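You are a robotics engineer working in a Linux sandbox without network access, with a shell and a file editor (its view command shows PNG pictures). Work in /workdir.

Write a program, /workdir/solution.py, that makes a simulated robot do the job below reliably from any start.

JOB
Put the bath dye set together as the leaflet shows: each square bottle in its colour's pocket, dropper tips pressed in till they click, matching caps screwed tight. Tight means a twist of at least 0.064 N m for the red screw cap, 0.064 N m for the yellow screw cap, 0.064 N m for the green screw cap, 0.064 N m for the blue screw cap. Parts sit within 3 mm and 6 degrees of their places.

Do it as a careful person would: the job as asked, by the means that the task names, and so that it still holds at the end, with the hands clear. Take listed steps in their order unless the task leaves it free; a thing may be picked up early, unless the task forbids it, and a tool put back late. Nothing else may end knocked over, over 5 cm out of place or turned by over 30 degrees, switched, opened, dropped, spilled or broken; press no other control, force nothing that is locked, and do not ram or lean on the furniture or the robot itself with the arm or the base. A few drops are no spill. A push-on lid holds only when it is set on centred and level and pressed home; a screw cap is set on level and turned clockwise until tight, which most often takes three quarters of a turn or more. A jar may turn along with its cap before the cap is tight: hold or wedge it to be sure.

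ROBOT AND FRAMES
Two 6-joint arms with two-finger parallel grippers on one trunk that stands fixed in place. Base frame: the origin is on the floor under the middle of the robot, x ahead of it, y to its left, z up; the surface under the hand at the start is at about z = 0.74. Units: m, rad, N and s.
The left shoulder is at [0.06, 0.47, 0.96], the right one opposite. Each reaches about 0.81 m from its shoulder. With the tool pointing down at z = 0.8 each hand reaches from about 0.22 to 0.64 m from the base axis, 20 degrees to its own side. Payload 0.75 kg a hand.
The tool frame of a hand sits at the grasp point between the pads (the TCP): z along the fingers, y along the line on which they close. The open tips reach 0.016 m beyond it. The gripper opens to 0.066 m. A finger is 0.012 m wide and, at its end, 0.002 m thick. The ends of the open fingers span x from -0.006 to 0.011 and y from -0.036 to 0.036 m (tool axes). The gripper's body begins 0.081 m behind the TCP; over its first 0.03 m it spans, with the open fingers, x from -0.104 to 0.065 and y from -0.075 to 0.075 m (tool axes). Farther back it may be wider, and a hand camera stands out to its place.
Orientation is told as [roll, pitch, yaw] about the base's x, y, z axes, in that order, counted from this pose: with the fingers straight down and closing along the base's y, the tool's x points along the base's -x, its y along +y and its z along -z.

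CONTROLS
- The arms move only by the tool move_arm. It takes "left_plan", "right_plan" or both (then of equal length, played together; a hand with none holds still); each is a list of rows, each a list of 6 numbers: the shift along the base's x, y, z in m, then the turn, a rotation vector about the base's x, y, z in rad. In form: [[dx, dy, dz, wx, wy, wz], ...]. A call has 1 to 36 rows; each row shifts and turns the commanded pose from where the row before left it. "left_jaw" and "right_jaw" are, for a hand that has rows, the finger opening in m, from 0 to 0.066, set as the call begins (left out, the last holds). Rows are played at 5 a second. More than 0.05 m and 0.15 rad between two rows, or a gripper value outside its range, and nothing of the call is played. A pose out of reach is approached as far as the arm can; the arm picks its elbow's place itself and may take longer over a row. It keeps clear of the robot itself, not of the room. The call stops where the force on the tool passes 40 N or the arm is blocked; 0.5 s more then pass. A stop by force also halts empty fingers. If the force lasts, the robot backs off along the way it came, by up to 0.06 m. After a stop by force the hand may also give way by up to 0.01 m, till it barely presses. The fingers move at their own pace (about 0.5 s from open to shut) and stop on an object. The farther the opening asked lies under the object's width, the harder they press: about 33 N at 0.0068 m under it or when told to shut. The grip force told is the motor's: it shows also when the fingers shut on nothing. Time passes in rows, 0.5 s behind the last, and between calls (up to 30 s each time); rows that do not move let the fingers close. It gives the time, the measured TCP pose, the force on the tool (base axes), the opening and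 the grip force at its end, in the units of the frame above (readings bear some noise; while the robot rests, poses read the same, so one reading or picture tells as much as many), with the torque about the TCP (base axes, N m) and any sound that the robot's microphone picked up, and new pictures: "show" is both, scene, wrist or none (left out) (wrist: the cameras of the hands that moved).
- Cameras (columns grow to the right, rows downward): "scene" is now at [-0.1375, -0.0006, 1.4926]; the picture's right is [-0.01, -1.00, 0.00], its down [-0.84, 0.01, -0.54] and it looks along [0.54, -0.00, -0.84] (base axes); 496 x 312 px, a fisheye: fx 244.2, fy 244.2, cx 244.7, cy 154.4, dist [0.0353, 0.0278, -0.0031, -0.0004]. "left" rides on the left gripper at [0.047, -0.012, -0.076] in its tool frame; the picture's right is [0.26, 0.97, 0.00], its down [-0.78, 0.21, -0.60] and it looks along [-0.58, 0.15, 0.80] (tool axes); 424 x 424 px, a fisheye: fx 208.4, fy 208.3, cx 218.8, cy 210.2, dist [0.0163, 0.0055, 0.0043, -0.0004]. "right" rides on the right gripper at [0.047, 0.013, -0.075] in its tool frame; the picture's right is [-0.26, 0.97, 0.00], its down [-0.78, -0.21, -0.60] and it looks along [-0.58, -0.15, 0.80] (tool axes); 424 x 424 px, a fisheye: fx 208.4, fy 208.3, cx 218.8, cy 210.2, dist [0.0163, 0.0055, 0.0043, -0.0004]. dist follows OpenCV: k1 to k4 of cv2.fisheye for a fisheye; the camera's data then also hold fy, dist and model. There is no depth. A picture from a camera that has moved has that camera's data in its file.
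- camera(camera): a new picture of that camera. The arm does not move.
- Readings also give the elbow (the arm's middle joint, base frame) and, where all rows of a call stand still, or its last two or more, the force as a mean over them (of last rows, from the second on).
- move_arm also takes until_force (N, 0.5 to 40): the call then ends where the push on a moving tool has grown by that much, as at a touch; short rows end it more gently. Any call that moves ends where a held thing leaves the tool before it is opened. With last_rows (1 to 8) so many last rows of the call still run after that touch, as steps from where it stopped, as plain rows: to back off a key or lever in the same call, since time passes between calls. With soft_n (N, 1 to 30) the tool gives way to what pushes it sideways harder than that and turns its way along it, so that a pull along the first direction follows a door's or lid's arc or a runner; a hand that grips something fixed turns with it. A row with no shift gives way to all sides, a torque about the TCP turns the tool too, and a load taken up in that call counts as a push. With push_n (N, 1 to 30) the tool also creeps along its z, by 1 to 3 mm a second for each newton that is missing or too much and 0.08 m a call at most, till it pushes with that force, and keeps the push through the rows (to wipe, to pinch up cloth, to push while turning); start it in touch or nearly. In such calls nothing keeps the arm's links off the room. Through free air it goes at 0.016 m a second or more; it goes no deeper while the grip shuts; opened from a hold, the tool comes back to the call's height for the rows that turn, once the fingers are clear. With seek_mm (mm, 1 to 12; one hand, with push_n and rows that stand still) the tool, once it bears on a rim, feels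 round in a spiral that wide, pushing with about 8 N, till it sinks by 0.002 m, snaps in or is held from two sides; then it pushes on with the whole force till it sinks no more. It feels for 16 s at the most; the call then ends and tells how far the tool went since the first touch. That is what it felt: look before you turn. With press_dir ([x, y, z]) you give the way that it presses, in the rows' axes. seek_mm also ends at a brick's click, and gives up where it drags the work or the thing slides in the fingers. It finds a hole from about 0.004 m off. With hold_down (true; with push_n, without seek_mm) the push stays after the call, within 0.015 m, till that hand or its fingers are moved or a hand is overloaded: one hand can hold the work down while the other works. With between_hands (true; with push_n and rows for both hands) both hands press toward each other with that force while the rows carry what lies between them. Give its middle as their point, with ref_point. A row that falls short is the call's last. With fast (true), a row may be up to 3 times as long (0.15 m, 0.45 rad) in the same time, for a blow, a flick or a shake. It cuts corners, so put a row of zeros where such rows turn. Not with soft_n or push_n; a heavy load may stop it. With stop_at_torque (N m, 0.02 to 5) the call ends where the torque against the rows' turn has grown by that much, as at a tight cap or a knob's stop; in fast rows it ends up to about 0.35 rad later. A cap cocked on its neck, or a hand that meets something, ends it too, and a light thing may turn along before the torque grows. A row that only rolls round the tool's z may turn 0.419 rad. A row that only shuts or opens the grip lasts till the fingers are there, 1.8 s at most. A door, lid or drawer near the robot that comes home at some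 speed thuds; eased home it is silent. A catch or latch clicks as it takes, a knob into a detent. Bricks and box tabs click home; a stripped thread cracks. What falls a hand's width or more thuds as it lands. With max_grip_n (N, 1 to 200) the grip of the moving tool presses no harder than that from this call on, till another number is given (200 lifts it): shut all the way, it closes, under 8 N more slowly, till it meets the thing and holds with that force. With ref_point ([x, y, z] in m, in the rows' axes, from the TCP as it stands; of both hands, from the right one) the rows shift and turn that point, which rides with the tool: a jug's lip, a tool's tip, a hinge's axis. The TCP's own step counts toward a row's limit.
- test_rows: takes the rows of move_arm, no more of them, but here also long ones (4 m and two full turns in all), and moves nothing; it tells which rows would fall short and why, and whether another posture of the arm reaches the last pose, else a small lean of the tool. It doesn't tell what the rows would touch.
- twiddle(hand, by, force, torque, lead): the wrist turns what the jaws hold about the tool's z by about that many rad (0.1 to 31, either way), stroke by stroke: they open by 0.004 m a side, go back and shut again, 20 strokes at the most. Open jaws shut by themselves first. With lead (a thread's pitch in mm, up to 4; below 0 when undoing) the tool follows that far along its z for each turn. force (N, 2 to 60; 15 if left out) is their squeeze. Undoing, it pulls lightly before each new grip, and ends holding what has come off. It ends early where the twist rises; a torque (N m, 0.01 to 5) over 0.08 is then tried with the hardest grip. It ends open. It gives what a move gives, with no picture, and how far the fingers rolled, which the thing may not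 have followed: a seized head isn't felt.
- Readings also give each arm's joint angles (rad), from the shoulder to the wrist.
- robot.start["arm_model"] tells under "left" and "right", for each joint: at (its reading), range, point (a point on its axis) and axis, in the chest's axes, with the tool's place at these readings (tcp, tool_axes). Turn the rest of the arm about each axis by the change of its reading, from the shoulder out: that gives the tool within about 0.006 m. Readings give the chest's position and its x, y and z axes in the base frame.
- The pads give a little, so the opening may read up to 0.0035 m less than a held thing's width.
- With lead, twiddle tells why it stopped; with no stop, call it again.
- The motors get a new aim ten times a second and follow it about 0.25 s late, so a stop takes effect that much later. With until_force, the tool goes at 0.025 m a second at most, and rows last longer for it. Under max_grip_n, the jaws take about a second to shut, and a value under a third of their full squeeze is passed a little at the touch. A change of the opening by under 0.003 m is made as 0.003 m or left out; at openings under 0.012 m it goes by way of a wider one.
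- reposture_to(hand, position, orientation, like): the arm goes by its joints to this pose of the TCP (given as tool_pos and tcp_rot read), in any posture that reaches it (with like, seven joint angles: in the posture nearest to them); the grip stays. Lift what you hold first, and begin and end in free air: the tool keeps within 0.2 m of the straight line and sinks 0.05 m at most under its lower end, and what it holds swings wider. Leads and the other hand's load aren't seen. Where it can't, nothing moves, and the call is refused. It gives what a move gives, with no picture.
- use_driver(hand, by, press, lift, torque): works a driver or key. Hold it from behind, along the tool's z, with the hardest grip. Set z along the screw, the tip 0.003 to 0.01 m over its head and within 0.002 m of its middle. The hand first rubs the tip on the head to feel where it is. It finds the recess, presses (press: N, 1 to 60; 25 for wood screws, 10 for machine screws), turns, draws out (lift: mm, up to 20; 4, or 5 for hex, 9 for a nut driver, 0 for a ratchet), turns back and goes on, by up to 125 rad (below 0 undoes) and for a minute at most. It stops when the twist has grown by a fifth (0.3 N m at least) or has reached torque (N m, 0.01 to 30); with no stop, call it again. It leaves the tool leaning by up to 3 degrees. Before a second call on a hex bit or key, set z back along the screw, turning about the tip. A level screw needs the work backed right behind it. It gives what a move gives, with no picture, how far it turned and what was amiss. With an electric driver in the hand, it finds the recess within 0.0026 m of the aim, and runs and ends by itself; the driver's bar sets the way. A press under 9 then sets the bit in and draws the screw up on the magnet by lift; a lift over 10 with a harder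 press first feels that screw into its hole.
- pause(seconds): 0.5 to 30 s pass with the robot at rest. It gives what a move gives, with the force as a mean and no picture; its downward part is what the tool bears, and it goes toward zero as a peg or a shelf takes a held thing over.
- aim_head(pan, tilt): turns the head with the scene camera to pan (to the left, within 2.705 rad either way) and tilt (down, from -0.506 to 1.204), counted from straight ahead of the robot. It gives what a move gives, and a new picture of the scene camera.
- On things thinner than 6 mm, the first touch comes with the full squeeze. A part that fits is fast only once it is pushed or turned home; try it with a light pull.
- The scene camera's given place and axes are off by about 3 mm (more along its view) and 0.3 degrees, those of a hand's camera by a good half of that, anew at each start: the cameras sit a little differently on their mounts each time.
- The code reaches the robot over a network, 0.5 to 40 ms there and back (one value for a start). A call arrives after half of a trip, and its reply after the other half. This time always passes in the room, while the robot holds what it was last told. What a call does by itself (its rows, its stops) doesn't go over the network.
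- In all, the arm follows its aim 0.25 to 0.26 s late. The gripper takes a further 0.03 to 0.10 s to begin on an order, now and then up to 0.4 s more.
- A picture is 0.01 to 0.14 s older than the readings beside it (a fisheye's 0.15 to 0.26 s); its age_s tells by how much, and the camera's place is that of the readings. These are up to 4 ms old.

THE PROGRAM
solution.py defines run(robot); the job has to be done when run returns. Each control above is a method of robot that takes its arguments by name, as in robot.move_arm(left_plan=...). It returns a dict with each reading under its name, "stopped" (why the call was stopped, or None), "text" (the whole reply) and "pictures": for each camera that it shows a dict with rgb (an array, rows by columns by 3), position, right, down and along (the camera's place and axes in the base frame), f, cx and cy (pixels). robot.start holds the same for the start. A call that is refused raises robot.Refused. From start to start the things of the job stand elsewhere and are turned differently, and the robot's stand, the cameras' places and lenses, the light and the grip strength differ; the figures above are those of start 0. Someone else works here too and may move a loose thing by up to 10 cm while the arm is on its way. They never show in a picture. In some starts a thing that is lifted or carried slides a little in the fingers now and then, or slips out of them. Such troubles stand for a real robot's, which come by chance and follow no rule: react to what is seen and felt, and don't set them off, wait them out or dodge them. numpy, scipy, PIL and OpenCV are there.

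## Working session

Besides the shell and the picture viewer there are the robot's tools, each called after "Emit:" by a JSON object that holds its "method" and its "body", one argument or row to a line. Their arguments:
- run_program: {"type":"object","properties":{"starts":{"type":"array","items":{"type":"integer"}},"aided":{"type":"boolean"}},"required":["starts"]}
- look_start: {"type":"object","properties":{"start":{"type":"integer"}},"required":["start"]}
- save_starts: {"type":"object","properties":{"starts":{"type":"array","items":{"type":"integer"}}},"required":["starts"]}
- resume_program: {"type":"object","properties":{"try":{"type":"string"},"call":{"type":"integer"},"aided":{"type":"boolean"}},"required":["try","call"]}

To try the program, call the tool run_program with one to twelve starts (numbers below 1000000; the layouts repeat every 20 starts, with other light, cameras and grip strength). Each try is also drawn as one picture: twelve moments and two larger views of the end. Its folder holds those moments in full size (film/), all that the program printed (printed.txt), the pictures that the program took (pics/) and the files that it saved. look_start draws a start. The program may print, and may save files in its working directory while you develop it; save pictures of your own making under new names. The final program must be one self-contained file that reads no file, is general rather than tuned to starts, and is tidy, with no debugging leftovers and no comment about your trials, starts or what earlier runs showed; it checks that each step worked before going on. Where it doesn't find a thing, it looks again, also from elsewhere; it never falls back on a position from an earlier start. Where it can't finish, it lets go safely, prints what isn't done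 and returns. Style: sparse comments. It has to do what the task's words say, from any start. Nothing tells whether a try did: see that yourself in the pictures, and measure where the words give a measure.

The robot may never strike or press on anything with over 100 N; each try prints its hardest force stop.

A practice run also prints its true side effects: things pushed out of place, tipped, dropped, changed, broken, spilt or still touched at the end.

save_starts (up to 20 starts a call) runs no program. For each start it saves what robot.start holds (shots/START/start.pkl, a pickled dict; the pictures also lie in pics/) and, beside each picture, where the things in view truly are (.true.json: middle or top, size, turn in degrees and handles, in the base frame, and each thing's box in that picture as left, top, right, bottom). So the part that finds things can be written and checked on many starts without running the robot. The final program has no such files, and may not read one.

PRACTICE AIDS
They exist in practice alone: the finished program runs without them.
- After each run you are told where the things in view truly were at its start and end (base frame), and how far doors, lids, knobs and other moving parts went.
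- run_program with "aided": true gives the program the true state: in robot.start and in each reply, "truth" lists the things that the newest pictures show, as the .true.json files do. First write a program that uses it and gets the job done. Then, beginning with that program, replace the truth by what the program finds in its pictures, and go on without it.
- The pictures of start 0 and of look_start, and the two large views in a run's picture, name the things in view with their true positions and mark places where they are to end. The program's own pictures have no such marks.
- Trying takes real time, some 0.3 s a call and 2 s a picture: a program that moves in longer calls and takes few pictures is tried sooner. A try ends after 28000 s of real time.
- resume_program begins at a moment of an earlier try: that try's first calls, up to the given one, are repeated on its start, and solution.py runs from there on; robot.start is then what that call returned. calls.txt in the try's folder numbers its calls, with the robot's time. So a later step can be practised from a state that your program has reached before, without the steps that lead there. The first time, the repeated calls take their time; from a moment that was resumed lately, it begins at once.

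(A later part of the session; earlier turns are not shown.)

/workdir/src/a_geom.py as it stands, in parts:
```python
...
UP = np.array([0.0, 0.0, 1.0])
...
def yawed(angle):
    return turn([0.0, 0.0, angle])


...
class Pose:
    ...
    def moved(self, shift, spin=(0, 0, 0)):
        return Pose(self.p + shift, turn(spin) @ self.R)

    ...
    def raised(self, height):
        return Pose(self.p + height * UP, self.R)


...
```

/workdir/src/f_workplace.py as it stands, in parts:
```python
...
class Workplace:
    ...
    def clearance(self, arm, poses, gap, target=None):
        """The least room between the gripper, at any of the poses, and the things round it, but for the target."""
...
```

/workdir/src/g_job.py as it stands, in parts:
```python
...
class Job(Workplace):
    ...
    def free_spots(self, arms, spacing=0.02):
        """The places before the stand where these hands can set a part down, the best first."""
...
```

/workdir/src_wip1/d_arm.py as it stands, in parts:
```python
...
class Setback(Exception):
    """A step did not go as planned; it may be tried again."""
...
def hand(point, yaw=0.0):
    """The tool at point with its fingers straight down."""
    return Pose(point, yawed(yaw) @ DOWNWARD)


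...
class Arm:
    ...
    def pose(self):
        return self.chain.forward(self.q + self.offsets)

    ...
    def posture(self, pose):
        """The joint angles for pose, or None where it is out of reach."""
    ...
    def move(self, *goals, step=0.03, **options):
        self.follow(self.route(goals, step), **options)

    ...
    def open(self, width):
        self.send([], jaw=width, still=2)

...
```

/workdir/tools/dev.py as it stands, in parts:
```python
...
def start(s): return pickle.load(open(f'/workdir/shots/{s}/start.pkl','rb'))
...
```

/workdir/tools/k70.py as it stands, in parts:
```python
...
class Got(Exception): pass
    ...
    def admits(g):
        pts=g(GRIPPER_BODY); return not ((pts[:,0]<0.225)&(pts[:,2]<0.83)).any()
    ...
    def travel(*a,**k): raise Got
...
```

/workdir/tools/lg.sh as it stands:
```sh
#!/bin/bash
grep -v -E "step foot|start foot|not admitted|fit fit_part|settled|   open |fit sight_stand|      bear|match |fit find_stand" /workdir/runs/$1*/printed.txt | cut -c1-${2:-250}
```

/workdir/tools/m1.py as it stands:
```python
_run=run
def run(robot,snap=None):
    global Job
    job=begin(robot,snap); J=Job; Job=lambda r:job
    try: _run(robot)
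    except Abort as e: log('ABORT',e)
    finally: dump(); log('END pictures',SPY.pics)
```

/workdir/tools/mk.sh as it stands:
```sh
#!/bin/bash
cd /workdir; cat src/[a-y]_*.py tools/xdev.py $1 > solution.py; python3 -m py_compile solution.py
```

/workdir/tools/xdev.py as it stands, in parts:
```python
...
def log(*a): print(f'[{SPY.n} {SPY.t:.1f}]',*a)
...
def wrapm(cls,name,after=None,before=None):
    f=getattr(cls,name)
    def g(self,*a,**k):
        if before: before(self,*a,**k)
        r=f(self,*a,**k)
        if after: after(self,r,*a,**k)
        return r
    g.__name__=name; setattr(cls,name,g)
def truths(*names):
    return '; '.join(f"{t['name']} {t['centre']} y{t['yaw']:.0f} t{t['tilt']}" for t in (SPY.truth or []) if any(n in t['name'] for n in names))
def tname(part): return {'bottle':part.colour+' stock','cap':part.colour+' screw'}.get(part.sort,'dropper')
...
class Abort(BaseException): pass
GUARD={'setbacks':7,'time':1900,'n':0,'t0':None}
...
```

```bash
cd /workdir; tools/lg.sh 041 230 | grep -v "  scan" | head -60
```

```text
[310 0.0] SNAP dropper tip of the red bottle
[313 399.5]    noted [('dropper tip of the red', [295.0, 5.0], 1.89), ('dropper tip of the yel', [421.0, -247.0], 0.0), ('dropper tip of the gre', [422.0, -131.0], 0.0), ('dropper tip of the blu', [424.0, -186.0], 0.0), ('red cap'
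[319 416.8] == pick right dropper tip of the red bottle [295.37   4.57 752.94] yaw 161.6 tilt 108 grip [279.17   9.97 760.3 ] z [ 0.18 -0.06 -0.98] x [ 0.93 -0.31  0.19] q [ 1.19  0.86  1.24 -0.15  1.07 -1.51] righting [('left', 5
[325 461.8]       in tool [55.06 -0.26 60.89] dropper tip [0.42, -0.186, 0.764] y-90 t0; dropper tip [0.419, -0.242, 0.764] y-90 t0; dropper tip [0.285, 0.006, 0.748] y70 t108
[328 464.5]       in tool [ 8.53 -0.89 40.81] 
[335 470.7]    lowered left 0.9 right p [277.08   9.26 761.38] err [ 0.31 -0.16  0.94] [-0.17 -0.36 -0.11] F [0.1, 0.6, 1.7] Mz -0.03 gap 26.4 g 0.0
[336 472.3]    shut right p [276.46   8.2  761.03] F [-1.2, -4.2, 2.8] Mz 0.0 gap 11.5 g 31.2
[337 473.8] == put_down right dropper tip of the red bottle [293.03   4.26 753.07] yaw 162.4 tilt 108
[337 473.8]    resting place None
[401 473.8]    resting place ('[ 304.   -131.78  748.47] yaw -90.0 tilt 62', array([ 1.05,  0.88,  1.32, -0.21,  1.53,  2.72]))
[406 496.6]    v4 fit sight_load 42/78 at [ 302.63 -134.24  781.33] moved [0.16 0.18 0.04] [-0.01 -0.01 -0.02]
[406 496.6]    v4 fit sight_load 48/78 at [ 302.85 -134.18  781.3 ] moved [0.37 0.23 0.01] [ 0.03 -0.   -0.01]
[406 496.6]       held [14.96  0.37 11.27] [-0.01 97.43  0.01] | [([0.3, -0.14, 0.784], 61)]
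[413 502.5]    lowered left 8.3 right p [ 303.28 -137.42  766.74] err [-0.35 -0.03  8.41] [-0.43  0.41 -0.1 ] F [-3.2, -4.9, 7.3] Mz -0.03 gap 11.5 g 30.8
[416 506.3]    put down [ 303.53 -131.95  748.47] yaw -90.0 tilt 62
[416 506.3] SNAP dropper tip of the red bottle
[418 511.6] == pick right dropper tip of the red bottle [ 303.53 -131.95  748.47] yaw -90.0 tilt 62 grip [ 303.53 -140.91  766.34] z [ 0.    0.28 -0.96] x [-0.   -0.96 -0.28] q [ 0.82  0.47  2.03  0.5   0.48 -1.12] righting [('rig
[422 547.3]       in tool [40.68 -0.42 67.5 ] dropper tip [0.422, -0.131, 0.764] y-91 t0; dropper tip [0.421, -0.187, 0.764] y-91 t0; dropper tip [0.42, -0.243, 0.764] y-91 t0; dropper tip [0.302, -0.138, 0.752] y-174 t61
[425 550.0]       in tool [ 4.16  1.72 50.79] 
[430 554.8]    lowered left 0.9 right p [ 303.85 -142.55  769.61] err [0.37 0.36 0.95] [-0.18 -0.46  0.04] F [-1.0, -2.1, 1.6] Mz -0.05 gap 26.4 g 0.1
[431 556.3]    shut right p [ 303.44 -142.19  769.18] F [-1.6, -1.3, 2.2] Mz 0.02 gap 11.3 g 31.0
[432 557.9] == put_down right dropper tip of the red bottle [ 303.49 -133.94  750.78] yaw -90.1 tilt 62
[432 557.9]    resting place ('[ 304.  -230.   748.5] yaw 90.0', array([0.31, 0.49, 2.43, 1.75, 0.78, 0.28]))
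[437 570.8]    v8 fit sight_load 34/37 at [ 308.94 -228.03  781.38] moved [0.01 0.08 0.4 ] [ 0.04 -0.    0.  ]
[437 570.8]    v8 fit sight_load 34/38 at [ 308.94 -228.05  781.39] moved [0.01 0.07 0.4 ] [ 0.02 -0.    0.  ]
[437 570.8]       held [-2.78  0.01 20.24] [-70.03   0.01 165.82] | [([0.308, -0.226, 0.787], 2)]
[444 576.8]    lowered left 9.5 right p [ 303.43 -242.64  765.99] err [-0.56 -0.07  9.38] [ 0.56 -1.78 -0.07] F [-2.8, -3.6, 7.6] Mz 0.07 gap 11.3 g 30.7
[447 580.4]    put down [ 303.96 -229.92  748.5 ] yaw 90.0
[447 580.4] SNAP dropper tip of the red bottle
[447 580.4] == pick right dropper tip of the red bottle [ 303.96 -229.92  748.5 ] yaw 90.0 grip [ 300.56 -229.92  769.8 ] z [ 0.  0. -1.] x [ 1. -0.  0.] q [ 0.76  0.38  2.14  0.07  0.64 -2.38] righting 
[453 593.7]       in tool [51.54 -4.87 63.85] dropper tip [0.421, -0.187, 0.764] y-91 t0; dropper tip [0.42, -0.243, 0.764] y-91 t0; dropper tip [0.305, -0.228, 0.756] y9 t0
[456 596.4]       in tool [ 3.29 -1.08 47.47] 
[461 601.0]    lowered left -0.7 right p [ 305.15 -228.47  771.13] err [ 0.33 -0.19 -0.66] [-0.13 -0.12  0.01] F [-3.0, -1.9, 1.8] Mz 0.02 gap 32.4 g 0.1
[462 602.5]    shut right p [ 305.24 -228.3   770.71] F [-2.0, -2.0, 2.4] Mz 0.04 gap 11.5 g 31.6
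[463 604.0] == put_down right dropper tip of the red bottle [ 308.22 -228.28  750.49] yaw -180.0
[463 604.0]    resting place ('[314.  -12.  748.5] yaw -0.0', array([1.04, 0.84, 1.24, 0.07, 1.09, 1.04]))
[467 614.0]    v11 fit sight_load 43/43 at [312.58 -13.49 777.78] moved [-0.12  0.24 -0.3 ] [-0.    0.03 -0.  ]
[467 614.0]    v11 fit sight_load 41/43 at [312.59 -13.51 777.73] moved [-0.12  0.22 -0.34] [-0.    0.05 -0.  ]
[467 614.0]       held [ 3.15  0.24 20.95] [ 0.    0.03 -0.  ] | [([0.312, -0.013, 0.782], 1)]
[474 619.6]    lowered left 10.9 right p [318.25  -9.69 772.36] err [ 1.11  2.55 10.91] [0.15 0.14 0.24] F [-0.2, 0.4, 7.2] Mz 0.0 gap 11.5 g 30.5
[477 623.4]    put down [315.06  -9.41 748.5 ] yaw -0.0
[477 623.4] SNAP dropper tip of the red bottle
[478 627.5] == pick left dropper tip of the red bottle [315.06  -9.41 748.5 ] yaw -0.0 grip [318.46  -9.41 769.8 ] z [ 0.  0. -1.] x [-1.  0.  0.] q [ 1.1   0.91  1.11 -0.03  1.1   1.07] righting 
[483 635.0]       in tool [32.14 -2.81 68.49] dropper tip [0.422, -0.131, 0.764] y-91 t0; dropper tip [0.42, -0.243, 0.764] y-91 t0; dropper tip [0.315, -0.01, 0.756] y-166 t0
[486 637.6]       in tool [ 2.38  0.96 44.28] 
[490 641.3]    lowered left -0.1 left p [320.12  -8.04 771.41] err [-0.57  0.88 -0.08] [0.12 0.41 0.1 ] F [-3.4, 5.7, 2.1] Mz 0.01 gap 31.9 g 0.1
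[491 642.8]    shut left p [320.64  -8.92 771.4 ] F [-1.7, 3.3, 1.8] Mz 0.03 gap 11.5 g 31.1
[492 644.4] == place left dropper tip of the red bottle [317.29  -8.91 750.19] yaw -0.0
[496 649.4]    v14 fit sight_load 39/41 at [392.09 147.97 855.14] moved [-0.28 -0.07 -0.88] [ 0.    0.01 -0.  ]
[496 649.4]    v14 fit sight_load 39/41 at [392.09 147.97 855.12] moved [-0.29 -0.07 -0.89] [ 0.    0.02 -0.  ]
[496 649.4]       held [ 2.97 -0.06 22.11] [-0.    0.01 -0.  ] | [([0.392, 0.146, 0.861], 1)]
[496 649.4]    v14 fit sight_socket 135/191 at [395.68 149.85 750.24] moved [ 0.22 -0.43 -0.  ] [ 0.01 -0.    0.35]
[496 649.4]       off centre [0.43 0.21]
[499 651.6]    v15 fit sight_load 40/41 at [394.44 150.94 844.53] moved [-0.12 -0.03  0.15] [-0.    0.02  0.  ]
[499 651.6]    v15 fit sight_load 39/41 at [394.46 150.93 844.52] moved [-0.1  -0.04  0.13] [-0.    0.01  0.  ]
[499 651.6]       held [ 3.09 -0.09 21.96] [-0.    0.03 -0.  ] | [([0.394, 0.149, 0.85], 1)]
[499 651.6]    v15 fit sight_socket 143/186 at [395.44 150.08 749.98] moved [ 0.21 -0.53 -0.01] [-0.   -0.01  0.38]
[499 651.6]       off centre [0.53 0.19]
[505 656.3]    lowered left 5.8 left p [399.71 149.29 851.58] err [ 1.07 -1.15  5.82] [ 0.08 -0.11 -0.27] F [-2.4, 2.4, 5.9] Mz 0.01 gap 11.5 g 30.7
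[506 657.2] move_arm TEXT heard: snap
```

```bash
cd /workdir; cp -r src src_041; cat > tools/drop.py <<'EOF'
GUARD.update(setbacks=25,time=4500)
DROP={'rng':None}
_pick=Job.pick
def pick(j,part):
    if DROP['rng'] is None:
        rng=DROP['rng']=np.random.default_rng(int(abs(j.robot.start['left_tool_pos'][0])*1e4)+SEED)
        DROP['parts']=CHOOSE(rng)
    rng=DROP['rng']; arm=_pick(j,part); k=j.parts.index(part)
    if k in DROP['parts']:
        DROP['parts'].remove(k); a=rng.uniform(0,2*np.pi); axis=np.array([np.cos(a),np.sin(a),0])
        if isinstance(part,Bottle):
            arm.move(arm.pose.raised(rng.uniform(0.05,0.09)))
            goal=arm.pose.moved((0,0,0),0.3*axis)
        else:
            sp=j.free_spots(j.arms); j.travel(arm,hand(sp[0]+0.075*UP))
            goal=next(g for g in (arm.pose.moved((0,0,-0.025),0.5*yawed(t)@axis) for t in np.arange(0,6.3,0.5)) if arm.posture(g) is not None and j.clearance(arm,[g],0.04)>0.005 and arm.admits(g))
        arm.move(goal); arm.open(0.05); log('== DROPPED',part.name); j.robot.pause(seconds=2)
        r=j.robot.camera(camera='scene'); log('   truth',truths(tname(part)))
        raise Setback('dropped on purpose')
    return arm
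Job.pick=pick
EOF
cat tools/m1.py > tools/m3.py; cat >> tools/m3.py <<'EOF'
SEED=0
CHOOSE=lambda rng:[0,int(rng.integers(1,4))]
def _stop(j,p):
    if len(j.fitted)>=4: raise Abort('far enough')
wrapm(Job,'advance',before=_stop)
EOF
cat tools/drop.py >> tools/m3.py; tools/mk.sh tools/m3.py
```

```text
(no output)
```

Emit:
{"method": "run_program", "body": {
  "starts": [0,3,7,13],
  "aided": true
}}

```text
start 0: the program ran to its end; ended at 884 s after 588 calls; force stops 0; side effects: none; picture: runs/042_start0/film.png
truly, at the start (base frame, m): dye stand middle [0.378, 0.127, 0.757], turned -88.0 degrees; red stock bottle middle [0.288, 0.435, 0.782], turned -79.0 degrees; yellow stock bottle middle [0.269, 0.565, 0.782], turned -87.0 degrees; green stock bottle middle [0.297, 0.369, 0.782], turned -78.0 degrees; blue stock bottle middle [0.278, 0.5, 0.782], turned -84.0 degrees; dropper tip middle [0.311, -0.068, 0.764], turned -88.0 degrees; red screw cap middle [0.25, -0.124, 0.764], turned -88.0 degrees; dropper tip middle [0.313, -0.124, 0.764], turned -88.0 degrees; yellow screw cap middle [0.255, -0.244, 0.764], turned -88.0 degrees; dropper tip middle [0.315, -0.18, 0.764], turned -88.0 degrees; green screw cap middle [0.247, -0.064, 0.764], turned -88.0 degrees; dropper tip middle [0.318, -0.236, 0.764], turned -88.0 degrees; blue screw cap middle [0.252, -0.184, 0.764], turned -88.0 degrees; cap tray middle [0.279, -0.153, 0.748], turned -88.0 degrees; measuring jug middle [0.515, -0.075, 0.812], turned -90.0 degrees; spare cup middle [0.515, 0.09, 0.763], turned -90.0 degrees
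truly, at the end (base frame, m): dye stand middle [0.378, 0.127, 0.757], turned -88.0 degrees; red stock bottle middle [0.383, 0.22, 0.788], turned -177.0 degrees; yellow stock bottle middle [0.386, 0.158, 0.788], turned -88.0 degrees; green stock bottle middle [0.387, 0.096, 0.788], turned -89.0 degrees; blue stock bottle middle [0.39, 0.034, 0.788], turned 2.0 degrees; dropper tip middle [0.311, -0.068, 0.764], turned -88.0 degrees; red screw cap middle [0.25, -0.124, 0.764], turned -88.0 degrees; dropper tip middle [0.313, -0.124, 0.764], turned -88.0 degrees; yellow screw cap middle [0.255, -0.244, 0.764], turned -88.0 degrees; dropper tip middle [0.315, -0.18, 0.764], turned -88.0 degrees; green screw cap middle [0.247, -0.064, 0.764], turned -88.0 degrees; dropper tip middle [0.318, -0.236, 0.764], turned -88.0 degrees; blue screw cap middle [0.252, -0.184, 0.764], turned -88.0 degrees; spare cup middle [0.515, 0.09, 0.763], turned -90.0 degrees; measuring jug middle [0.515, -0.075, 0.812], turned -90.0 degrees; cap tray middle [0.279, -0.153, 0.748], turned -88.0 degrees
truly, parts that move: lamp head turns from 0 (shut) to 45 (open) degrees: 0.2 at the start, 0.2 to 0.2 on the way, 0.2 at the end
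 v67 fit sight_stand 201/221 at [381.59 127.18 774.81] moved [-0.06  0.12 -0.11] [ 0.04 -0.06 -0.01]
[572 869.7]       off centre [0. 0.]
[572 869.7]    settled left p [391.36  39.11 841.8 ] err [0.44 0.93 0.28] [ 0.25 -0.01  0.01] F [0.6, -1.8, 1.2] Mz -0.01 gap 33.2 g 32.7
[572 869.7]       start foot err [ 0.21  1.19 37.26] sag [-3.46 26.23  4.86 -0.12  7.23 -3.58] play [ 2.7  18.22  8.47  2.46  4.96  3.43]
[573 870.8]       step foot err [ 1.51 -1.69 36.91] [-0.41 -0.3   0.06] F [1.8, -0.9, 0.8] q-aim [-3.5   6.32  6.   -3.17  3.11  1.02]
[574 871.5]       step foot err [-0.16 -0.54 34.09] [-0.27  0.04 -0.29] F [0.6, -0.5, 1.8] q-aim [-3.9   2.51 12.75  0.9  -5.52 -6.43]
[575 872.3]       step foot err [ 0.98 -1.65 30.61] [-0.46 -0.18 -0.01] F [-2.2, 2.9, 1.0] q-aim [-3.83  2.61 14.41  3.12  2.46 -7.3 ]
[576 873.0]       step foot err [ 1.39 -1.08 27.6 ] [-0.29 -0.19 -0.01] F [-1.3, 1.1, 0.6] q-aim [-4.13  2.6  14.61  1.03 -4.64 -5.12]
[577 873.8]       step foot err [-0.4  -0.26 22.66] [0.04 0.3  0.04] F [-5.3, 5.8, -0.1] q-aim [-4.03  6.72 13.57 -0.85  0.79 -1.9 ]
[578 874.5]       step foot err [ 0.77 -2.18 22.09] [-0.27  0.04  0.16] F [-2.0, 1.8, 4.3] q-aim [-3.4   3.65 11.06  3.87  9.43 -0.21]
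[579 875.2]       step foot err [ 0.18 -0.37 18.16] [ 0.14  0.12 -0.02] F [-3.8, 3.3, -0.6] q-aim [-3.08  3.19 15.28  1.97 -4.8  -0.02]
[580 876.2]       step foot err [ 0.47 -1.8  13.47] [ 0.02  0.13 -0.02] F [-3.3, 3.1, 0.9] q-aim [-2.55  7.95 12.18  2.47  6.15 -5.44]
[581 876.9]       step foot err [ 0.58 -1.8  12.77] [0.02 0.13 0.09] F [-1.3, 0.7, 0.6] q-aim [-2.7   3.74 12.3   5.3  -1.51 -6.54]
[582 877.7]       step foot err [ 0.38 -1.51 11.27] [0.02 0.13 0.09] F [-0.6, -0.2, 2.7] q-aim [-2.74 -0.97 16.23  5.   -5.02 -0.5 ]
[583 878.4]       step foot err [ 0.34 -0.86  6.65] [ 0.37  0.16 -0.03] F [-2.0, 1.7, 1.1] q-aim [-1.89  3.41 13.52  1.45 -0.93 -0.51]
[584 879.2]       step foot err [ 0.44 -0.86  6.35] [ 0.37  0.16 -0.03] F [-7.0, 8.2, 4.5] q-aim [-2.03 -1.38 13.27  3.37 12.36 -7.32]
[585 879.9]       step foot err [ 0.54 -1.18  6.26] [0.25 0.17 0.03] F [-4.3, 4.2, 9.1] q-aim [-2.44 -7.02 13.96  3.74  9.4  -6.61]
[585 879.9]    lowered left 6.3 left p [391.87  36.74 810.8 ] err [ 0.71 -1.44  6.27] [0.25 0.17 0.03] F [-4.3, 4.2, 9.1] Mz 0.06 gap 33.2 g 32.6
[587 882.4]    open left p [392.47  35.33 810.7 ] F [4.2, -4.8, 1.0] Mz 0.01 gap 47.0 g 0.0
[588 884.0] ABORT far enough
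[588 884.0] max rss MB 143 cpu 331.649211881
[588 884.0] END pictures 71

start 3: the program ran to its end; ended at 757 s after 554 calls; force stops 0; side effects: none; picture: runs/042_start3/film.png
truly, at the start (base frame, m): dye stand middle [0.397, 0.025, 0.757], turned -87.0 degrees; red stock bottle middle [0.305, 0.295, 0.782], turned -86.0 degrees; yellow stock bottle middle [0.303, 0.427, 0.782], turned -94.0 degrees; green stock bottle middle [0.306, 0.229, 0.782], turned -85.0 degrees; blue stock bottle middle [0.304, 0.361, 0.782], turned -91.0 degrees; dropper tip middle [0.41, -0.205, 0.764], turned -86.0 degrees; red screw cap middle [0.352, -0.264, 0.764], turned -86.0 degrees; dropper tip middle [0.415, -0.261, 0.764], turned -86.0 degrees; yellow screw cap middle [0.361, -0.383, 0.764], turned -86.0 degrees; dropper tip middle [0.419, -0.317, 0.764], turned -86.0 degrees; green screw cap middle [0.347, -0.204, 0.764], turned -86.0 degrees; dropper tip middle [0.424, -0.373, 0.764], turned -86.0 degrees; blue screw cap middle [0.357, -0.324, 0.764], turned -86.0 degrees; cap tray middle [0.382, -0.292, 0.748], turned -86.0 degrees; bath bomb middle [0.62, -0.35, 0.768], turned -90.0 degrees; measuring jug middle [0.565, -0.175, 0.812], turned -90.0 degrees
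truly, at the end (base frame, m): dye stand middle [0.376, 0.014, 0.757], turned -88.0 degrees; red stock bottle middle [0.38, 0.107, 0.788], turned 3.0 degrees; yellow stock bottle middle [0.383, 0.045, 0.788], turned -87.0 degrees; green stock bottle middle [0.386, -0.016, 0.788], turned -178.0 degrees; blue stock bottle middle [0.389, -0.079, 0.788], turned 92.0 degrees; dropper tip middle [0.413, -0.205, 0.764], turned -86.0 degrees; red screw cap middle [0.354, -0.263, 0.764], turned -86.0 degrees; yellow screw cap middle [0.362, -0.383, 0.764], turned -86.0 degrees; green screw cap middle [0.349, -0.203, 0.764], turned -86.0 degrees; blue screw cap middle [0.358, -0.323, 0.764], turned -86.0 degrees; measuring jug middle [0.565, -0.175, 0.812], turned -90.0 degrees; spare cup middle [0.565, -0.01, 0.763], turned -90.0 degrees; cap tray middle [0.384, -0.291, 0.748], turned -86.0 degrees; spare cup middle [0.58, 0.09, 0.763], turned -90.0 degrees; bottle tray middle [0.304, 0.328, 0.745], turned -89.0 degrees; dye set leaflet middle [0.515, 0.38, 0.873], turned -90.0 degrees
3.8]       held [ 1.87  0.06 59.66] [ 0.1  -0.23 -0.  ] | blue stock bottle [0.389, -0.079, 0.82] y92 t0
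[539 743.8]    v62 fit sight_stand 163/173 at [376.25  13.95 774.23] moved [-0.22 -0.33  0.1 ] [-0.1   0.08 -0.  ]
[539 743.8]       off centre [0. 0.]
[539 743.8]    settled right p [387.7  -75.67 841.67] err [-0.05  0.74 -0.38] [0.12 0.02 0.02] F [0.5, 0.8, 1.4] Mz 0.02 gap 33.2 g 24.4
[539 743.8]       start foot err [-0.01  0.94 36.62] sag [-1.96 31.07  4.57  5.99  3.13 -2.52] play [ 2.78 25.35  5.69  2.9   2.85  2.87]
[540 744.8]       step foot err [ 0.34 -0.18 35.54] [-0.09 -0.12  0.13] F [1.2, 0.2, 1.1] q-aim [-1.72  4.29  7.53  6.84 -3.26 -6.67]
[541 745.6]       step foot err [ 0.62  0.05 30.54] [-0.16 -0.01  0.14] F [-0.7, 0.7, 1.4] q-aim [-2.21  8.7   6.55  2.29  2.59 -7.93]
[542 746.4]       step foot err [ 1.98  1.92 29.91] [ 0.28 -0.37  0.14] F [-0.1, -0.3, 1.2] q-aim [-2.03  2.84  8.78  1.44 -3.66 -6.94]
[543 747.1]       step foot err [ 0.17  0.23 25.45] [-0.28  0.03  0.14] F [-3.9, -4.5, 0.3] q-aim [-0.95  5.79  8.61  0.85 -2.74 -5.86]
[544 747.9]       step foot err [-0.11  0.91 21.96] [-0.39  0.02  0.14] F [-2.9, -2.8, 1.6] q-aim [ 1.04  7.55  7.09  4.76  4.45 -5.27]
[545 748.8]       step foot err [ 0.06  1.66 20.95] [-0.26 -0.14  0.14] F [-1.5, 1.2, 2.0] q-aim [ 2.04  2.35  9.46 10.98  1.29 -7.73]
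[546 749.6]       step foot err [-0.19  0.74 17.29] [-0.66 -0.18  0.03] F [-4.2, -2.4, 1.1] q-aim [ 3.81  3.46  9.82  7.68 -1.88 -3.61]
[547 750.3]       step foot err [ 0.06  0.82 13.2 ] [-0.78 -0.14  0.03] F [-4.7, -4.3, 1.2] q-aim [ 3.88  6.52  7.97 10.71  3.73 -6.61]
[548 751.1]       step foot err [ 0.01  0.8  10.01] [-0.9  -0.09 -0.14] F [-5.4, -4.2, 1.7] q-aim [ 4.28  7.37  6.98 10.13  4.34 -3.09]
[549 751.8]       step foot err [-0.16  0.99  6.51] [-0.9  -0.04 -0.08] F [-3.3, -3.0, 1.7] q-aim [ 4.4   7.85  7.79 11.76  1.74  0.66]
[550 752.5]       step foot err [0.06 0.88 5.02] [-1.02 -0.05 -0.08] F [-5.1, -4.8, 4.2] q-aim [ 4.65  5.76  6.12 10.51  7.38 -1.8 ]
[551 753.3]       step foot err [0.12 1.14 4.92] [-0.95 -0.1   0.04] F [-7.1, -5.3, 10.4] q-aim [ 4.9  -0.38  7.01 11.04  5.9  -2.8 ]
[551 753.3]    lowered left 4.9 right p [387.71 -74.35 809.92] err [0.01 2.13 4.87] [-0.95 -0.1   0.04] F [-7.1, -5.3, 10.4] Mz -0.01 gap 33.2 g 25.1
[553 755.6]    open right p [387.62 -73.95 810.32] F [0.4, -0.6, -0.3] Mz 0.0 gap 47.2 g 0.0
[554 757.1] ABORT far enough
[554 757.1] max rss MB 142 cpu 199.263245602
[554 757.1] END pictures 66

start 7: the program ran to its end; ended at 1016 s after 969 calls; force stops 0; side effects: stir stick was pushed out of place; picture: runs/042_start7/film.png
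truly, at the start (base frame, m): dye stand middle [0.331, -0.03, 0.757], turned -94.0 degrees; red stock bottle middle [0.222, 0.261, 0.782], turned -85.0 degrees; yellow stock bottle middle [0.217, 0.393, 0.782], turned -93.0 degrees; green stock bottle middle [0.225, 0.195, 0.782], turned -84.0 degrees; blue stock bottle middle [0.22, 0.327, 0.782], turned -90.0 degrees; dropper tip middle [0.334, -0.273, 0.764], turned -90.0 degrees; red screw cap middle [0.271, -0.327, 0.764], turned -90.0 degrees; dropper tip middle [0.334, -0.329, 0.764], turned -90.0 degrees; yellow screw cap middle [0.27, -0.447, 0.764], turned -90.0 degrees; dropper tip middle [0.334, -0.385, 0.764], turned -90.0 degrees; green screw cap middle [0.271, -0.267, 0.764], turned -90.0 degrees; dropper tip middle [0.333, -0.441, 0.764], turned -90.0 degrees; blue screw cap middle [0.271, -0.387, 0.764], turned -90.0 degrees; spare cup middle [0.465, -0.06, 0.763], turned -90.0 degrees; spare cup middle [0.48, 0.04, 0.763], turned -90.0 degrees; measuring jug middle [0.465, -0.225, 0.812], turned -90.0 degrees
truly, at the end (base frame, m): dye stand middle [0.331, -0.03, 0.757], turned -94.0 degrees; red stock bottle middle [0.268, 0.108, 0.757], turned -65.0 degrees; yellow stock bottle middle [0.217, 0.393, 0.782], turned -93.0 degrees; green stock bottle middle [0.225, 0.195, 0.782], turned -84.0 degrees; blue stock bottle middle [0.219, 0.328, 0.782], turned -88.0 degrees; red screw cap middle [0.271, -0.327, 0.764], turned -90.0 degrees; dropper tip middle [0.334, -0.329, 0.764], turned -90.0 degrees; yellow screw cap middle [0.27, -0.447, 0.764], turned -90.0 degrees; dropper tip middle [0.334, -0.385, 0.764], turned -90.0 degrees; green screw cap middle [0.271, -0.267, 0.764], turned -90.0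 degrees; dropper tip middle [0.333, -0.441, 0.764], turned -90.0 degrees; blue screw cap middle [0.271, -0.387, 0.764], turned -90.0 degrees; cap tray middle [0.299, -0.357, 0.748], turned -90.0 degrees; bottle tray middle [0.221, 0.294, 0.745], turned -88.0 degrees; measuring jug middle [0.465, -0.225, 0.812], turned -90.0 degrees; dye set leaflet middle [0.542, 0.355, 0.873], turned -83.0 degrees
truly, parts that move: lamp head turns from 0 (shut) to 45 (open) degrees: 0.2 at the start, 0.2 to 0.2 on the way, 0.2 at the end; kitchen scale tare button slides from 0 (shut) to 2 (open) mm: -0 at the start, -0 to -0 on the way, -0 at the end
4  987.47] F [2.9, 0.8, 0.5] Mz 0.01 gap 48.0 g 0.0
[956 998.2]       scan bottle red 0.018 1.57 [(0.81, [256.0, 144.0]), (0.47, [270.0, 90.0])]
[956 998.2]    v57 fit fit_part 84/123 at [255.57 143.79 758.89] moved [-0.35 -0.39 -0.01] [-0.09  0.11  1.3 ]
[956 998.2]       scan bottle red 0.02 1.57 [(0.81, [256.0, 144.0]), (0.64, [277.0, 94.0])]
[956 998.2]    v57 fit fit_part 84/123 at [255.57 143.79 758.89] moved [-0.35 -0.39 -0.01] [-0.09  0.11  1.3 ]
[956 998.2]    v57 fit fit_part 69/121 at [278.38  93.73 758.74] moved [ 1.55  0.16 -0.16] [-0.03 -0.02  2.28]
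[956 998.2]       in tool [38.55  1.97 85.18] red stock bottle [0.268, 0.108, 0.757] y-65 t90
[957 1000.1]    settled right p [276.5   95.78 805.36] err [-0.68  0.99 -0.94] [ 0.14  0.25 -0.29] F [-4.6, -7.1, 1.4] Mz -0.03 gap 48.0 g 0.1
[959 1001.1]       scan bottle red 0.005 1.57 [(0.82, [256.0, 144.0])]
[959 1001.1]    v58 fit fit_part 81/124 at [255.26 143.86 759.06] moved [-0.3   0.07  0.16] [-0.14  0.05  0.08]
[959 1001.1]       in tool [25.2 -0.5 65.2] 
[960 1002.9]       start foot err [2.31 0.22 8.31] sag [ 0.78 24.24 10.64 -3.79 -3.82  0.99] play [ 2.84 20.99  7.68  2.03  2.66  1.96]
[961 1003.6]       step foot err [1.04 0.2  7.68] [ 0.17  0.4  -0.16] F [-2.3, -1.3, 0.9] q-aim [  0.57   1.73  12.36  -8.53 -11.58   0.74]
[962 1004.4]       step foot err [0.78 1.43 5.48] [0.56 0.48 0.09] F [0.0, 1.0, 2.0] q-aim [ 0.09  2.36 10.06 -1.85 -5.55 -3.46]
[963 1005.1]       step foot err [0.68 1.03 4.78] [0.56 0.48 0.09] F [0.1, -1.3, 5.4] q-aim [ -0.1   -2.39  13.05   1.01 -12.47  -7.36]
[964 1005.9]       step foot err [0.68 1.03 4.78] [0.56 0.48 0.09] F [-0.7, -0.9, 6.5] q-aim [-0.1  -7.28 13.05 -4.15 -8.05 -3.53]
[965 1006.6]       step foot err [0.53 1.33 4.57] [0.77 0.69 0.15] F [-1.5, -4.2, 7.7] q-aim [ -1.4  -10.83  12.89   3.54  -8.22 -10.11]
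[965 1006.6]    lowered left 4.6 right p [277.6   96.12 778.96] err [0.65 1.22 4.49] [0.77 0.69 0.15] F [-1.5, -4.2, 7.7] Mz -0.03 gap 48.2 g 0.5
Trying again: the fingers met something over the red bottle.
Stopped: the red bottle could not be fitted.
[967 1009.3]    open right p [277.19  96.51 778.55] F [0.7, 3.1, 0.5] Mz 0.08 gap 60.1 g 0.0
Not done: red bottle, yellow bottle, green bottle, blue bottle, dropper tip of the red bottle, dropper tip of the yellow bottle, dropper tip of the green bottle, dropper tip of the blue bottle, red cap, yellow cap, green cap, blue cap.
[969 1016.1] max rss MB 142 cpu 584.143565802
[969 1016.1] END pictures 61

start 13: the program ran to its end; ended at 1881 s after 518 calls; force stops 0; side effects: none; picture: runs/042_start13/film.png
truly, at the start (base frame, m): dye stand middle [0.512, 0.023, 0.757], turned -90.0 degrees; red stock bottle middle [0.445, 0.326, 0.782], turned -83.0 degrees; yellow stock bottle middle [0.436, 0.458, 0.782], turned -91.0 degrees; green stock bottle middle [0.45, 0.26, 0.782], turned -82.0 degrees; blue stock bottle middle [0.441, 0.392, 0.782], turned -88.0 degrees; dropper tip middle [0.518, -0.191, 0.764], turned -93.0 degrees; red screw cap middle [0.453, -0.242, 0.764], turned -93.0 degrees; dropper tip middle [0.516, -0.247, 0.764], turned -93.0 degrees; yellow screw cap middle [0.447, -0.362, 0.764], turned -93.0 degrees; dropper tip middle [0.513, -0.303, 0.764], turned -93.0 degrees; green screw cap middle [0.456, -0.182, 0.764], turned -93.0 degrees; dropper tip middle [0.51, -0.359, 0.764], turned -93.0 degrees; blue screw cap middle [0.45, -0.302, 0.764], turned -93.0 degrees; cap tray middle [0.479, -0.273, 0.748], turned -93.0 degrees; bottle tray middle [0.443, 0.359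, 0.745], turned -86.0 degrees; measuring jug middle [0.665, -0.175, 0.812], turned -90.0 degrees
truly, at the end (base frame, m): dye stand middle [0.422, 0.001, 0.757], turned -88.0 degrees; red stock bottle middle [0.489, 0.292, 0.768], turned -126.0 degrees; yellow stock bottle middle [0.436, 0.458, 0.782], turned -91.0 degrees; green stock bottle middle [0.45, 0.26, 0.782], turned -82.0 degrees; blue stock bottle middle [0.441, 0.392, 0.782], turned -88.0 degrees; red screw cap middle [0.453, -0.242, 0.764], turned -93.0 degrees; yellow screw cap middle [0.447, -0.362, 0.764], turned -93.0 degrees; dropper tip middle [0.513, -0.303, 0.764], turned -93.0 degrees; green screw cap middle [0.456, -0.182, 0.764], turned -93.0 degrees; dropper tip middle [0.51, -0.359, 0.764], turned -93.0 degrees; blue screw cap middle [0.45, -0.302, 0.764], turned -93.0 degrees; bottle tray middle [0.443, 0.359, 0.745], turned -86.0 degrees; cap tray middle [0.479, -0.273, 0.748], turned -93.0 degrees; dye set leaflet middle [0.615, 0.38, 0.873], turned -90.0 degrees
truly, parts that move: kitchen scale tare button slides from 0 (shut) to 2 (open) mm: -0 at the start, -0 to -0 on the way, -0 at the end
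.0])]
[497 1803.6]    v136 fit fit_part 18/73 at [ 487.97 -230.2   762.1 ] moved [ 0.94 -0.25  1.1 ] [-0.01 -0.03  2.46]
[497 1803.6]    noted [('yellow bottle', [436.0, 461.0], 0.0), ('green bottle', [450.0, 264.0], 0.0), ('blue bottle', [440.0, 396.0], 0.0)]
[500 1813.5]       scan bottle red 0.18 0.0 [(0.32, [584.0, -347.0])]
[500 1813.5]       scan bottle red 0.18 1.57 [(0.38, [592.0, -380.0]), (0.37, [561.0, -358.0]), (0.35, [627.0, -290.0]), (0.32, [559.0, -302.0]), (0.32, [533.0, -426.0])]
[500 1813.5]    noted [('yellow bottle', [436.0, 461.0], 0.0), ('green bottle', [450.0, 264.0], 0.0), ('blue bottle', [440.0, 396.0], 0.0)]
[503 1828.1]       scan bottle red 0.18 0.0 [(0.31, [490.0, -408.0])]
[503 1828.1]       scan bottle red 0.18 1.57 [(0.4, [557.0, -385.0]), (0.31, [551.0, -433.0])]
[503 1828.1]    v138 fit fit_part 32/66 at [ 558.26 -384.33  761.34] moved [1.25 0.49 0.34] [0.02 0.02 0.33]
[503 1828.1]    noted [('yellow bottle', [436.0, 461.0], 0.0), ('green bottle', [450.0, 264.0], 0.0), ('blue bottle', [440.0, 396.0], 0.0)]
[507 1839.7]       scan bottle red 0.18 0.0 []
[507 1839.7]       scan bottle red 0.18 1.57 [(0.35, [348.0, -500.0]), (0.34, [299.0, -389.0])]
[507 1839.7]    noted [('yellow bottle', [436.0, 461.0], 0.0), ('green bottle', [450.0, 264.0], 0.0), ('blue bottle', [440.0, 396.0], 0.0)]
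[510 1850.0]       scan bottle red 0.18 0.0 [(0.42, [590.0, -546.0])]
[510 1850.0]       scan bottle red 0.18 1.57 [(0.33, [570.0, -538.0])]
[510 1850.0]    noted [('yellow bottle', [436.0, 461.0], 0.0), ('green bottle', [450.0, 264.0], 0.0), ('blue bottle', [440.0, 396.0], 0.0)]
[513 1861.7]       scan bottle red 0.18 0.0 []
[513 1861.7]       scan bottle red 0.18 1.57 []
[513 1861.7]    noted [('yellow bottle', [436.0, 461.0], 0.0), ('green bottle', [450.0, 264.0], 0.0), ('blue bottle', [440.0, 396.0], 0.0)]
[517 1872.0]       scan bottle red 0.18 0.0 []
[517 1872.0]       scan bottle red 0.18 1.57 []
[517 1872.0]    noted [('yellow bottle', [436.0, 461.0], 0.0), ('green bottle', [450.0, 264.0], 0.0), ('blue bottle', [440.0, 396.0], 0.0)]
Trying again: the red bottle is nowhere to be seen.
Stopped: the red bottle could not be fitted.
Not done: red bottle, yellow bottle, green bottle, blue bottle, dropper tip of the red bottle, dropper tip of the yellow bottle, dropper tip of the green bottle, dropper tip of the blue bottle, red cap, yellow cap, green cap, blue cap.
[518 1880.7] max rss MB 143 cpu 1255.496808146
[518 1880.7] END pictures 145
```

```bash
cd /workdir; for s in 0 3 7 13; do echo "=== $s"; grep -E "DROPPED|   truth|Trying|== pick|put down|TEXT|== place|Stopped" runs/042_start$s/printed.txt | grep -v "heard: snap" | sed -e 's/ x \[[^]]*\]//' -e 's/righting.*//' | cut -c1-190 | head -42; done
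```

```text
=== 0
[43 70.1] == pick left red bottle [290.03 436.44 744.  ] yaw 10.0 grip [290.62 433.1  802.5 ] z [ 0.  0. -1.] q [ 0.16  0.05  2.53  0.01  0.56 -1.34] 
[61 103.5] == DROPPED red bottle
[63 106.0]    truth red stock bottle [0.313, 0.42, 0.782] y-80 t0
Trying again: dropped on purpose.
[65 108.4] == place left red bottle [288.49 435.99 744.07] yaw -79.3
Trying again: the red bottle has slid in the fingers.
[85 136.6]    put down [278.21  18.25 740.  ] yaw 180.0
[87 136.6] == pick left red bottle [278.21  18.25 740.  ] yaw 180.0 grip [278.21  14.85 798.5 ] z [ 0.  0. -1.] q [ 1.12  0.73  1.36  0.01  1.06 -0.55] 
Trying again: the red bottle is not as it was.
[144 366.0] == pick left red bottle [315.79 420.58 744.  ] yaw 10.0 grip [315.2  423.93 802.5 ] z [ 0.  0. -1.] q [0.18 0.11 2.44 0.01 0.59 1.82] 
[159 389.4] == place left red bottle [314.27 420.54 744.52] yaw 99.5
[185 413.6] == pick left yellow bottle [270.91 568.97 744.  ] yaw -0.0 grip [270.91 565.57 802.5 ] z [ 0.  0. -1.] q [-0.43  0.05  2.54  0.01  0.56 -2.1 ] 
[200 433.4] == place left yellow bottle [268.   567.57 744.59] yaw -87.2
[233 464.5] == pick left green bottle [297.06 372.18 744.  ] yaw 10.0 grip [300.41 372.77 802.5 ] z [ 0.  0. -1.] q [0.38 0.11 2.44 0.01 0.59 0.46] 
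[250 485.8] move_arm TEXT heard: thud
[250 485.8] == DROPPED green bottle
[252 488.3]    truth green stock bottle [0.229, 0.367, 0.763] y-172 t103
Trying again: dropped on purpose.
[252 488.3] == place left green bottle [298.83 370.15 744.14] yaw 11.7
Trying again: the green bottle has slid in the fingers.
[272 515.4]    put down [276.86  20.06 740.  ] yaw 180.0
[274 515.4] == pick left green bottle [276.86  20.06 740.  ] yaw 180.0 grip [276.86  16.66 798.5 ] z [ 0.  0. -1.] q [ 1.12  0.72  1.37  0.01  1.05 -0.55] 
Trying again: the green bottle is not as it was.
[336 602.6] == pick left green bottle [273.08 361.48 763.14] yaw 172.3 tilt 90 grip [234.33 366.75 779.26] z [-0.37  0.05 -0.93] q [0.43 0.27 2.4  0.16 0.84 0.07] 
Trying again: the green bottle is not as it was.
[390 661.5] == pick left green bottle [269.63 359.39 761.5 ] yaw 165.4 tilt 90 grip [231.76 369.23 777.56] z [-0.36  0.09 -0.93] q [0.46 0.28 2.41 0.11 0.83 0.02] 
[432 724.4]    put down [276.23  92.15 757.  ] yaw -90.0 tilt 90
[471 728.8] == pick left green bottle [276.23  92.15 757.  ] yaw -90.0 tilt 90 grip [276.23  38.6  772.41] z [ 0.    0.45 -0.89] q [ 1.18  1.03  0.94 -0.16  1.62 -0.46] 
[502 789.5]    put down [253.45  39.91 740.  ] yaw -115.0
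[505 789.5] == pick left green bottle [253.45  39.91 740.  ] yaw -115.0 grip [254.88  42.99 798.5 ] z [ 0.  0. -1.] q [1.14 0.62 1.56 0.01 0.96 2.17] 
[523 812.2] == place left green bottle [256.55  39.36 741.34] yaw 68.8
[550 840.1] == pick left blue bottle [278.83 503.56 744.  ] yaw 10.0 grip [282.18 504.15 802.5 ] z [ 0.  0. -1.] q [-0.15  0.03  2.56  0.01  0.55 -0.08] 
[564 858.4] == place left blue bottle [278.4  502.37 744.08] yaw 5.9
=== 3
[68 111.6] == pick left red bottle [308.54 296.64 744.  ] yaw -0.0 grip [308.54 293.24 802.5 ] z [ 0.  0. -1.] q [ 0.63  0.22  2.27 -0.02  0.67 -0.86] 
[86 143.1] move_arm TEXT heard: thud
[86 143.1] == DROPPED red bottle
[88 145.6]    truth red stock bottle [0.284, 0.273, 0.782] y-97 t0
Trying again: dropped on purpose.
[88 145.6] == place left red bottle [307.77 294.36 744.21] yaw -86.6
Trying again: the red bottle has slid in the fingers.
[107 165.2]    put down [280.59   1.28 740.  ] yaw 180.0
[109 165.2] == pick left red bottle [280.59   1.28 740.  ] yaw 180.0 grip [280.59  -2.12 798.5 ] z [ 0.  0. -1.] q [ 1.14  0.78  1.25 -0.01  1.12 -0.35] 
Trying again: the red bottle is not as it was.
[142 255.3] == pick left red bottle [287.55 271.9  744.  ] yaw -0.0 grip [287.55 275.3  802.5 ] z [ 0.  0. -1.] q [ 0.71  0.21  2.29 -0.01  0.66  2.37] 
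[160 277.2] == place left red bottle [287.65 271.81 744.49] yaw 82.1
[186 307.3] == pick left yellow bottle [307.01 428.51 744.  ] yaw -0.0 grip [307.01 425.11 802.5 ] z [ 0.  0. -1.] q [ 0.19  0.1   2.47 -0.02  0.59 -1.3 ] 
[200 324.7] == place left yellow bottle [305.4  427.86 744.42] yaw -93.9
[225 349.3] == pick left green bottle [307.71 230.19 744.  ] yaw -0.0 grip [311.11 230.19 802.5 ] z [ 0.  0. -1.] q [ 0.77  0.32  2.1  -0.01  0.74  0.85] 
[254 382.3]    put down [280.21  -0.21 740.  ] yaw -0.0
[256 386.3] == pick right green bottle [280.21  -0.21 740.  ] yaw -0.0 grip [283.61  -0.21 798.5 ] z [ 0.  0. -1.] q [1.13 0.77 1.26 0.01 1.1  1.06] 
[270 404.0] == place right green bottle [276.46   1.53 740.43] yaw 0.5
[295 432.4] == pick left blue bottle [307.46 361.63 744.  ] yaw -0.0 grip [310.86 361.63 802.5 ] z [ 0.  0. -1.] q [ 0.41  0.15  2.39 -0.01  0.62  0.5 ] 
[312 452.1] move_arm TEXT heard: thud
[312 452.1] == DROPPED blue bottle
[314 454.6]    truth blue stock bottle [0.389, 0.261, 0.757] y42 t90
Trying again: dropped on purpose.
Trying again: the blue bottle has slid in the fingers.
[333 477.9]    put down [280.48  -0.18 740.  ] yaw 180.0
[337 487.1] == pick right blue bottle [280.48  -0.18 740.  ] yaw 180.0 grip [280.48  -3.58 798.5 ] z [ 0.  0. -1.] q [1.13 0.76 1.29 0.01 1.08 2.63] 
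Trying again: the blue bottle is not as it was.
[410 581.4] == pick left blue bottle [362.46 284.92 762.33] yaw -43.5 tilt 90 grip [397.29 251.86 780.83] z [ 0.1  -0.09 -0.99] q [ 0.57  0.44  1.99  0.03  0.59 -0.15] 
[442 645.9]    put down [280.24 -75.17 757.  ] yaw 90.0 tilt 90
[480 650.9] == pick right blue bottle [280.24 -75.17 757.  ] yaw 90.0 tilt 90 grip [280.24 -21.61 772.41] z [-0.   -0.45 -0.89] q [ 1.18  1.11  0.76 -0.17  1.7  -0.44] 
[513 715.5]    put down [ 289.27 -232.83  740.  ] yaw -90.0
[515 715.5] == pick right blue bottle [ 289.27 -232.83  740.  ] yaw -90.0 grip [ 289.27 -236.23  798.5 ] z [ 0.  0. -1.] q [0.8  0.28 2.19 0.01 0.67 2.3 ] 
[531 731.8] == place right blue bottle [ 289.59 -233.46  739.96] yaw -90.5
=== 7
[46 71.7] == pick left red bottle [221.4  261.51 744.  ] yaw -0.0 grip [224.8  261.51 802.5 ] z [ 0.  0. -1.] q [ 0.91  0.13  2.41 -0.02  0.6   0.93] 
[64 102.4] == DROPPED red bottle
[66 104.9]    truth red stock bottle [0.279, 0.335, 0.764] y2 t101
Trying again: dropped on purpose.
[68 107.2] == place left red bottle [221.61 261.4  744.13] yaw 5.5
Trying again: the red bottle has slid in the fingers.
[88 133.5]    put down [264.99  46.33 740.  ] yaw 180.0
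[90 133.5] == pick left red bottle [264.99  46.33 740.  ] yaw 180.0 grip [264.99  42.93 798.5 ] z [ 0.  0. -1.] q [ 1.13  0.64  1.53 -0.02  0.97 -0.42] 
Trying again: the red bottle is not as it was.
[241 463.0] == pick left red bottle [261.99 301.96 761.32] yaw 62.6 tilt 90 grip [282.17 340.88 779.62] z [-0.06 -0.11 -0.99] q [ 0.44  0.2   2.45  0.23  0.51 -1.81] 
Trying again: the fingers missed the red bottle.
[336 534.7] == pick left red bottle [260.83 300.23 758.96] yaw 59.3 tilt 90 grip [285.43 341.64 777.12] z [ 0.06  0.11 -0.99] q [ 0.62  0.22  2.44 -0.28  0.51  1.91] 
[374 622.0]    put down [251.12 143.75 757.  ] yaw -65.0 tilt 90
[438 625.4] == pick right red bottle [251.12 143.75 757.  ] yaw -65.0 tilt 90 grip [271.84  99.31 775.15] z [-0.25  0.53 -0.81] q [ 1.05  0.93  1.19  0.76  0.8  -1.46] 
Trying again: the fingers met something over the red bottle.
[525 685.1] == pick right red bottle [254.55 142.2  757.65] yaw -65.6 tilt 90 grip [276.68  93.54 773.39] z [-0.19  0.41 -0.89] q [1.08 0.95 1.1  0.51 0.88 1.92] 
Trying again: the fingers met something over the red bottle.
[615 747.0] == pick right red bottle [255.21 144.08 758.57] yaw -66.2 tilt 90 grip [276.76  95.15 774.28] z [-0.18  0.41 -0.89] q [1.08 0.94 1.1  0.51 0.88 1.93] 
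Trying again: the fingers met something over the red bottle.
[713 812.2] == pick right red bottle [255.16 143.94 758.86] yaw -66.3 tilt 90 grip [276.7   94.95 774.4 ] z [-0.18  0.41 -0.89] q [1.08 0.94 1.1  0.51 0.87 1.93] 
Trying again: the fingers met something over the red bottle.
[822 877.5] == pick right red bottle [256.42 144.47 758.83] yaw -67.3 tilt 90 grip [277.07  95.11 774.41] z [-0.17  0.42 -0.89] q [1.08 0.94 1.11 0.51 0.86 1.95] 
Trying again: the fingers met something over the red bottle.
[948 945.3] == pick right red bottle [255.21 143.89 758.9 ] yaw -66.4 tilt 90 grip [276.68  94.87 774.47] z [-0.18  0.41 -0.89] q [1.08 0.94 1.1  0.51 0.87 1.93] 
Trying again: the fingers met something over the red bottle.
Stopped: the red bottle could not be fitted.
=== 13
[64 112.5] == pick left red bottle [445.08 330.63 744.  ] yaw 10.0 grip [445.67 327.28 802.5 ] z [ 0.  0. -1.] q [ 0.37  0.47  1.83 -0.01  0.84 -1.  ] 
[81 139.9] move_arm TEXT heard: thud
[81 139.9] == DROPPED red bottle
[83 142.4]    truth red stock bottle [0.489, 0.292, 0.768] y-126 t81
Trying again: dropped on purpose.
[83 142.4] == place left red bottle [444.82 329.45 744.11] yaw -82.7
Trying again: the red bottle has slid in the fingers.
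[101 166.8]    put down [355.14 -17.71 740.  ] yaw 180.0
[101 166.8] == pick left red bottle [355.14 -17.71 740.  ] yaw 180.0 grip [355.14 -21.11 798.5 ] z [ 0.  0. -1.] q [ 1.04  0.99  0.84 -0.01  1.31 -0.5 ] 
Trying again: the red bottle is not as it was.
Trying again: the red bottle can't be got at.
Trying again: the red bottle can't be got at.
[230 721.9] == pick right red bottle [ 579.28 -389.56  760.9 ] yaw 148.4 tilt 90 grip [ 533.67 -361.49  776.31] z [ 0.39 -0.24 -0.89] q [ 0.39  0.61  1.78 -0.77  0.61 -1.65] 
Trying again: the red bottle is not as it was.
Trying again: the red bottle is nowhere to be seen.
Trying again: the red bottle can't be got at.
Trying again: the red bottle can't be got at.
Trying again: the red bottle is nowhere to be seen.
Stopped: the red bottle could not be fitted.
```

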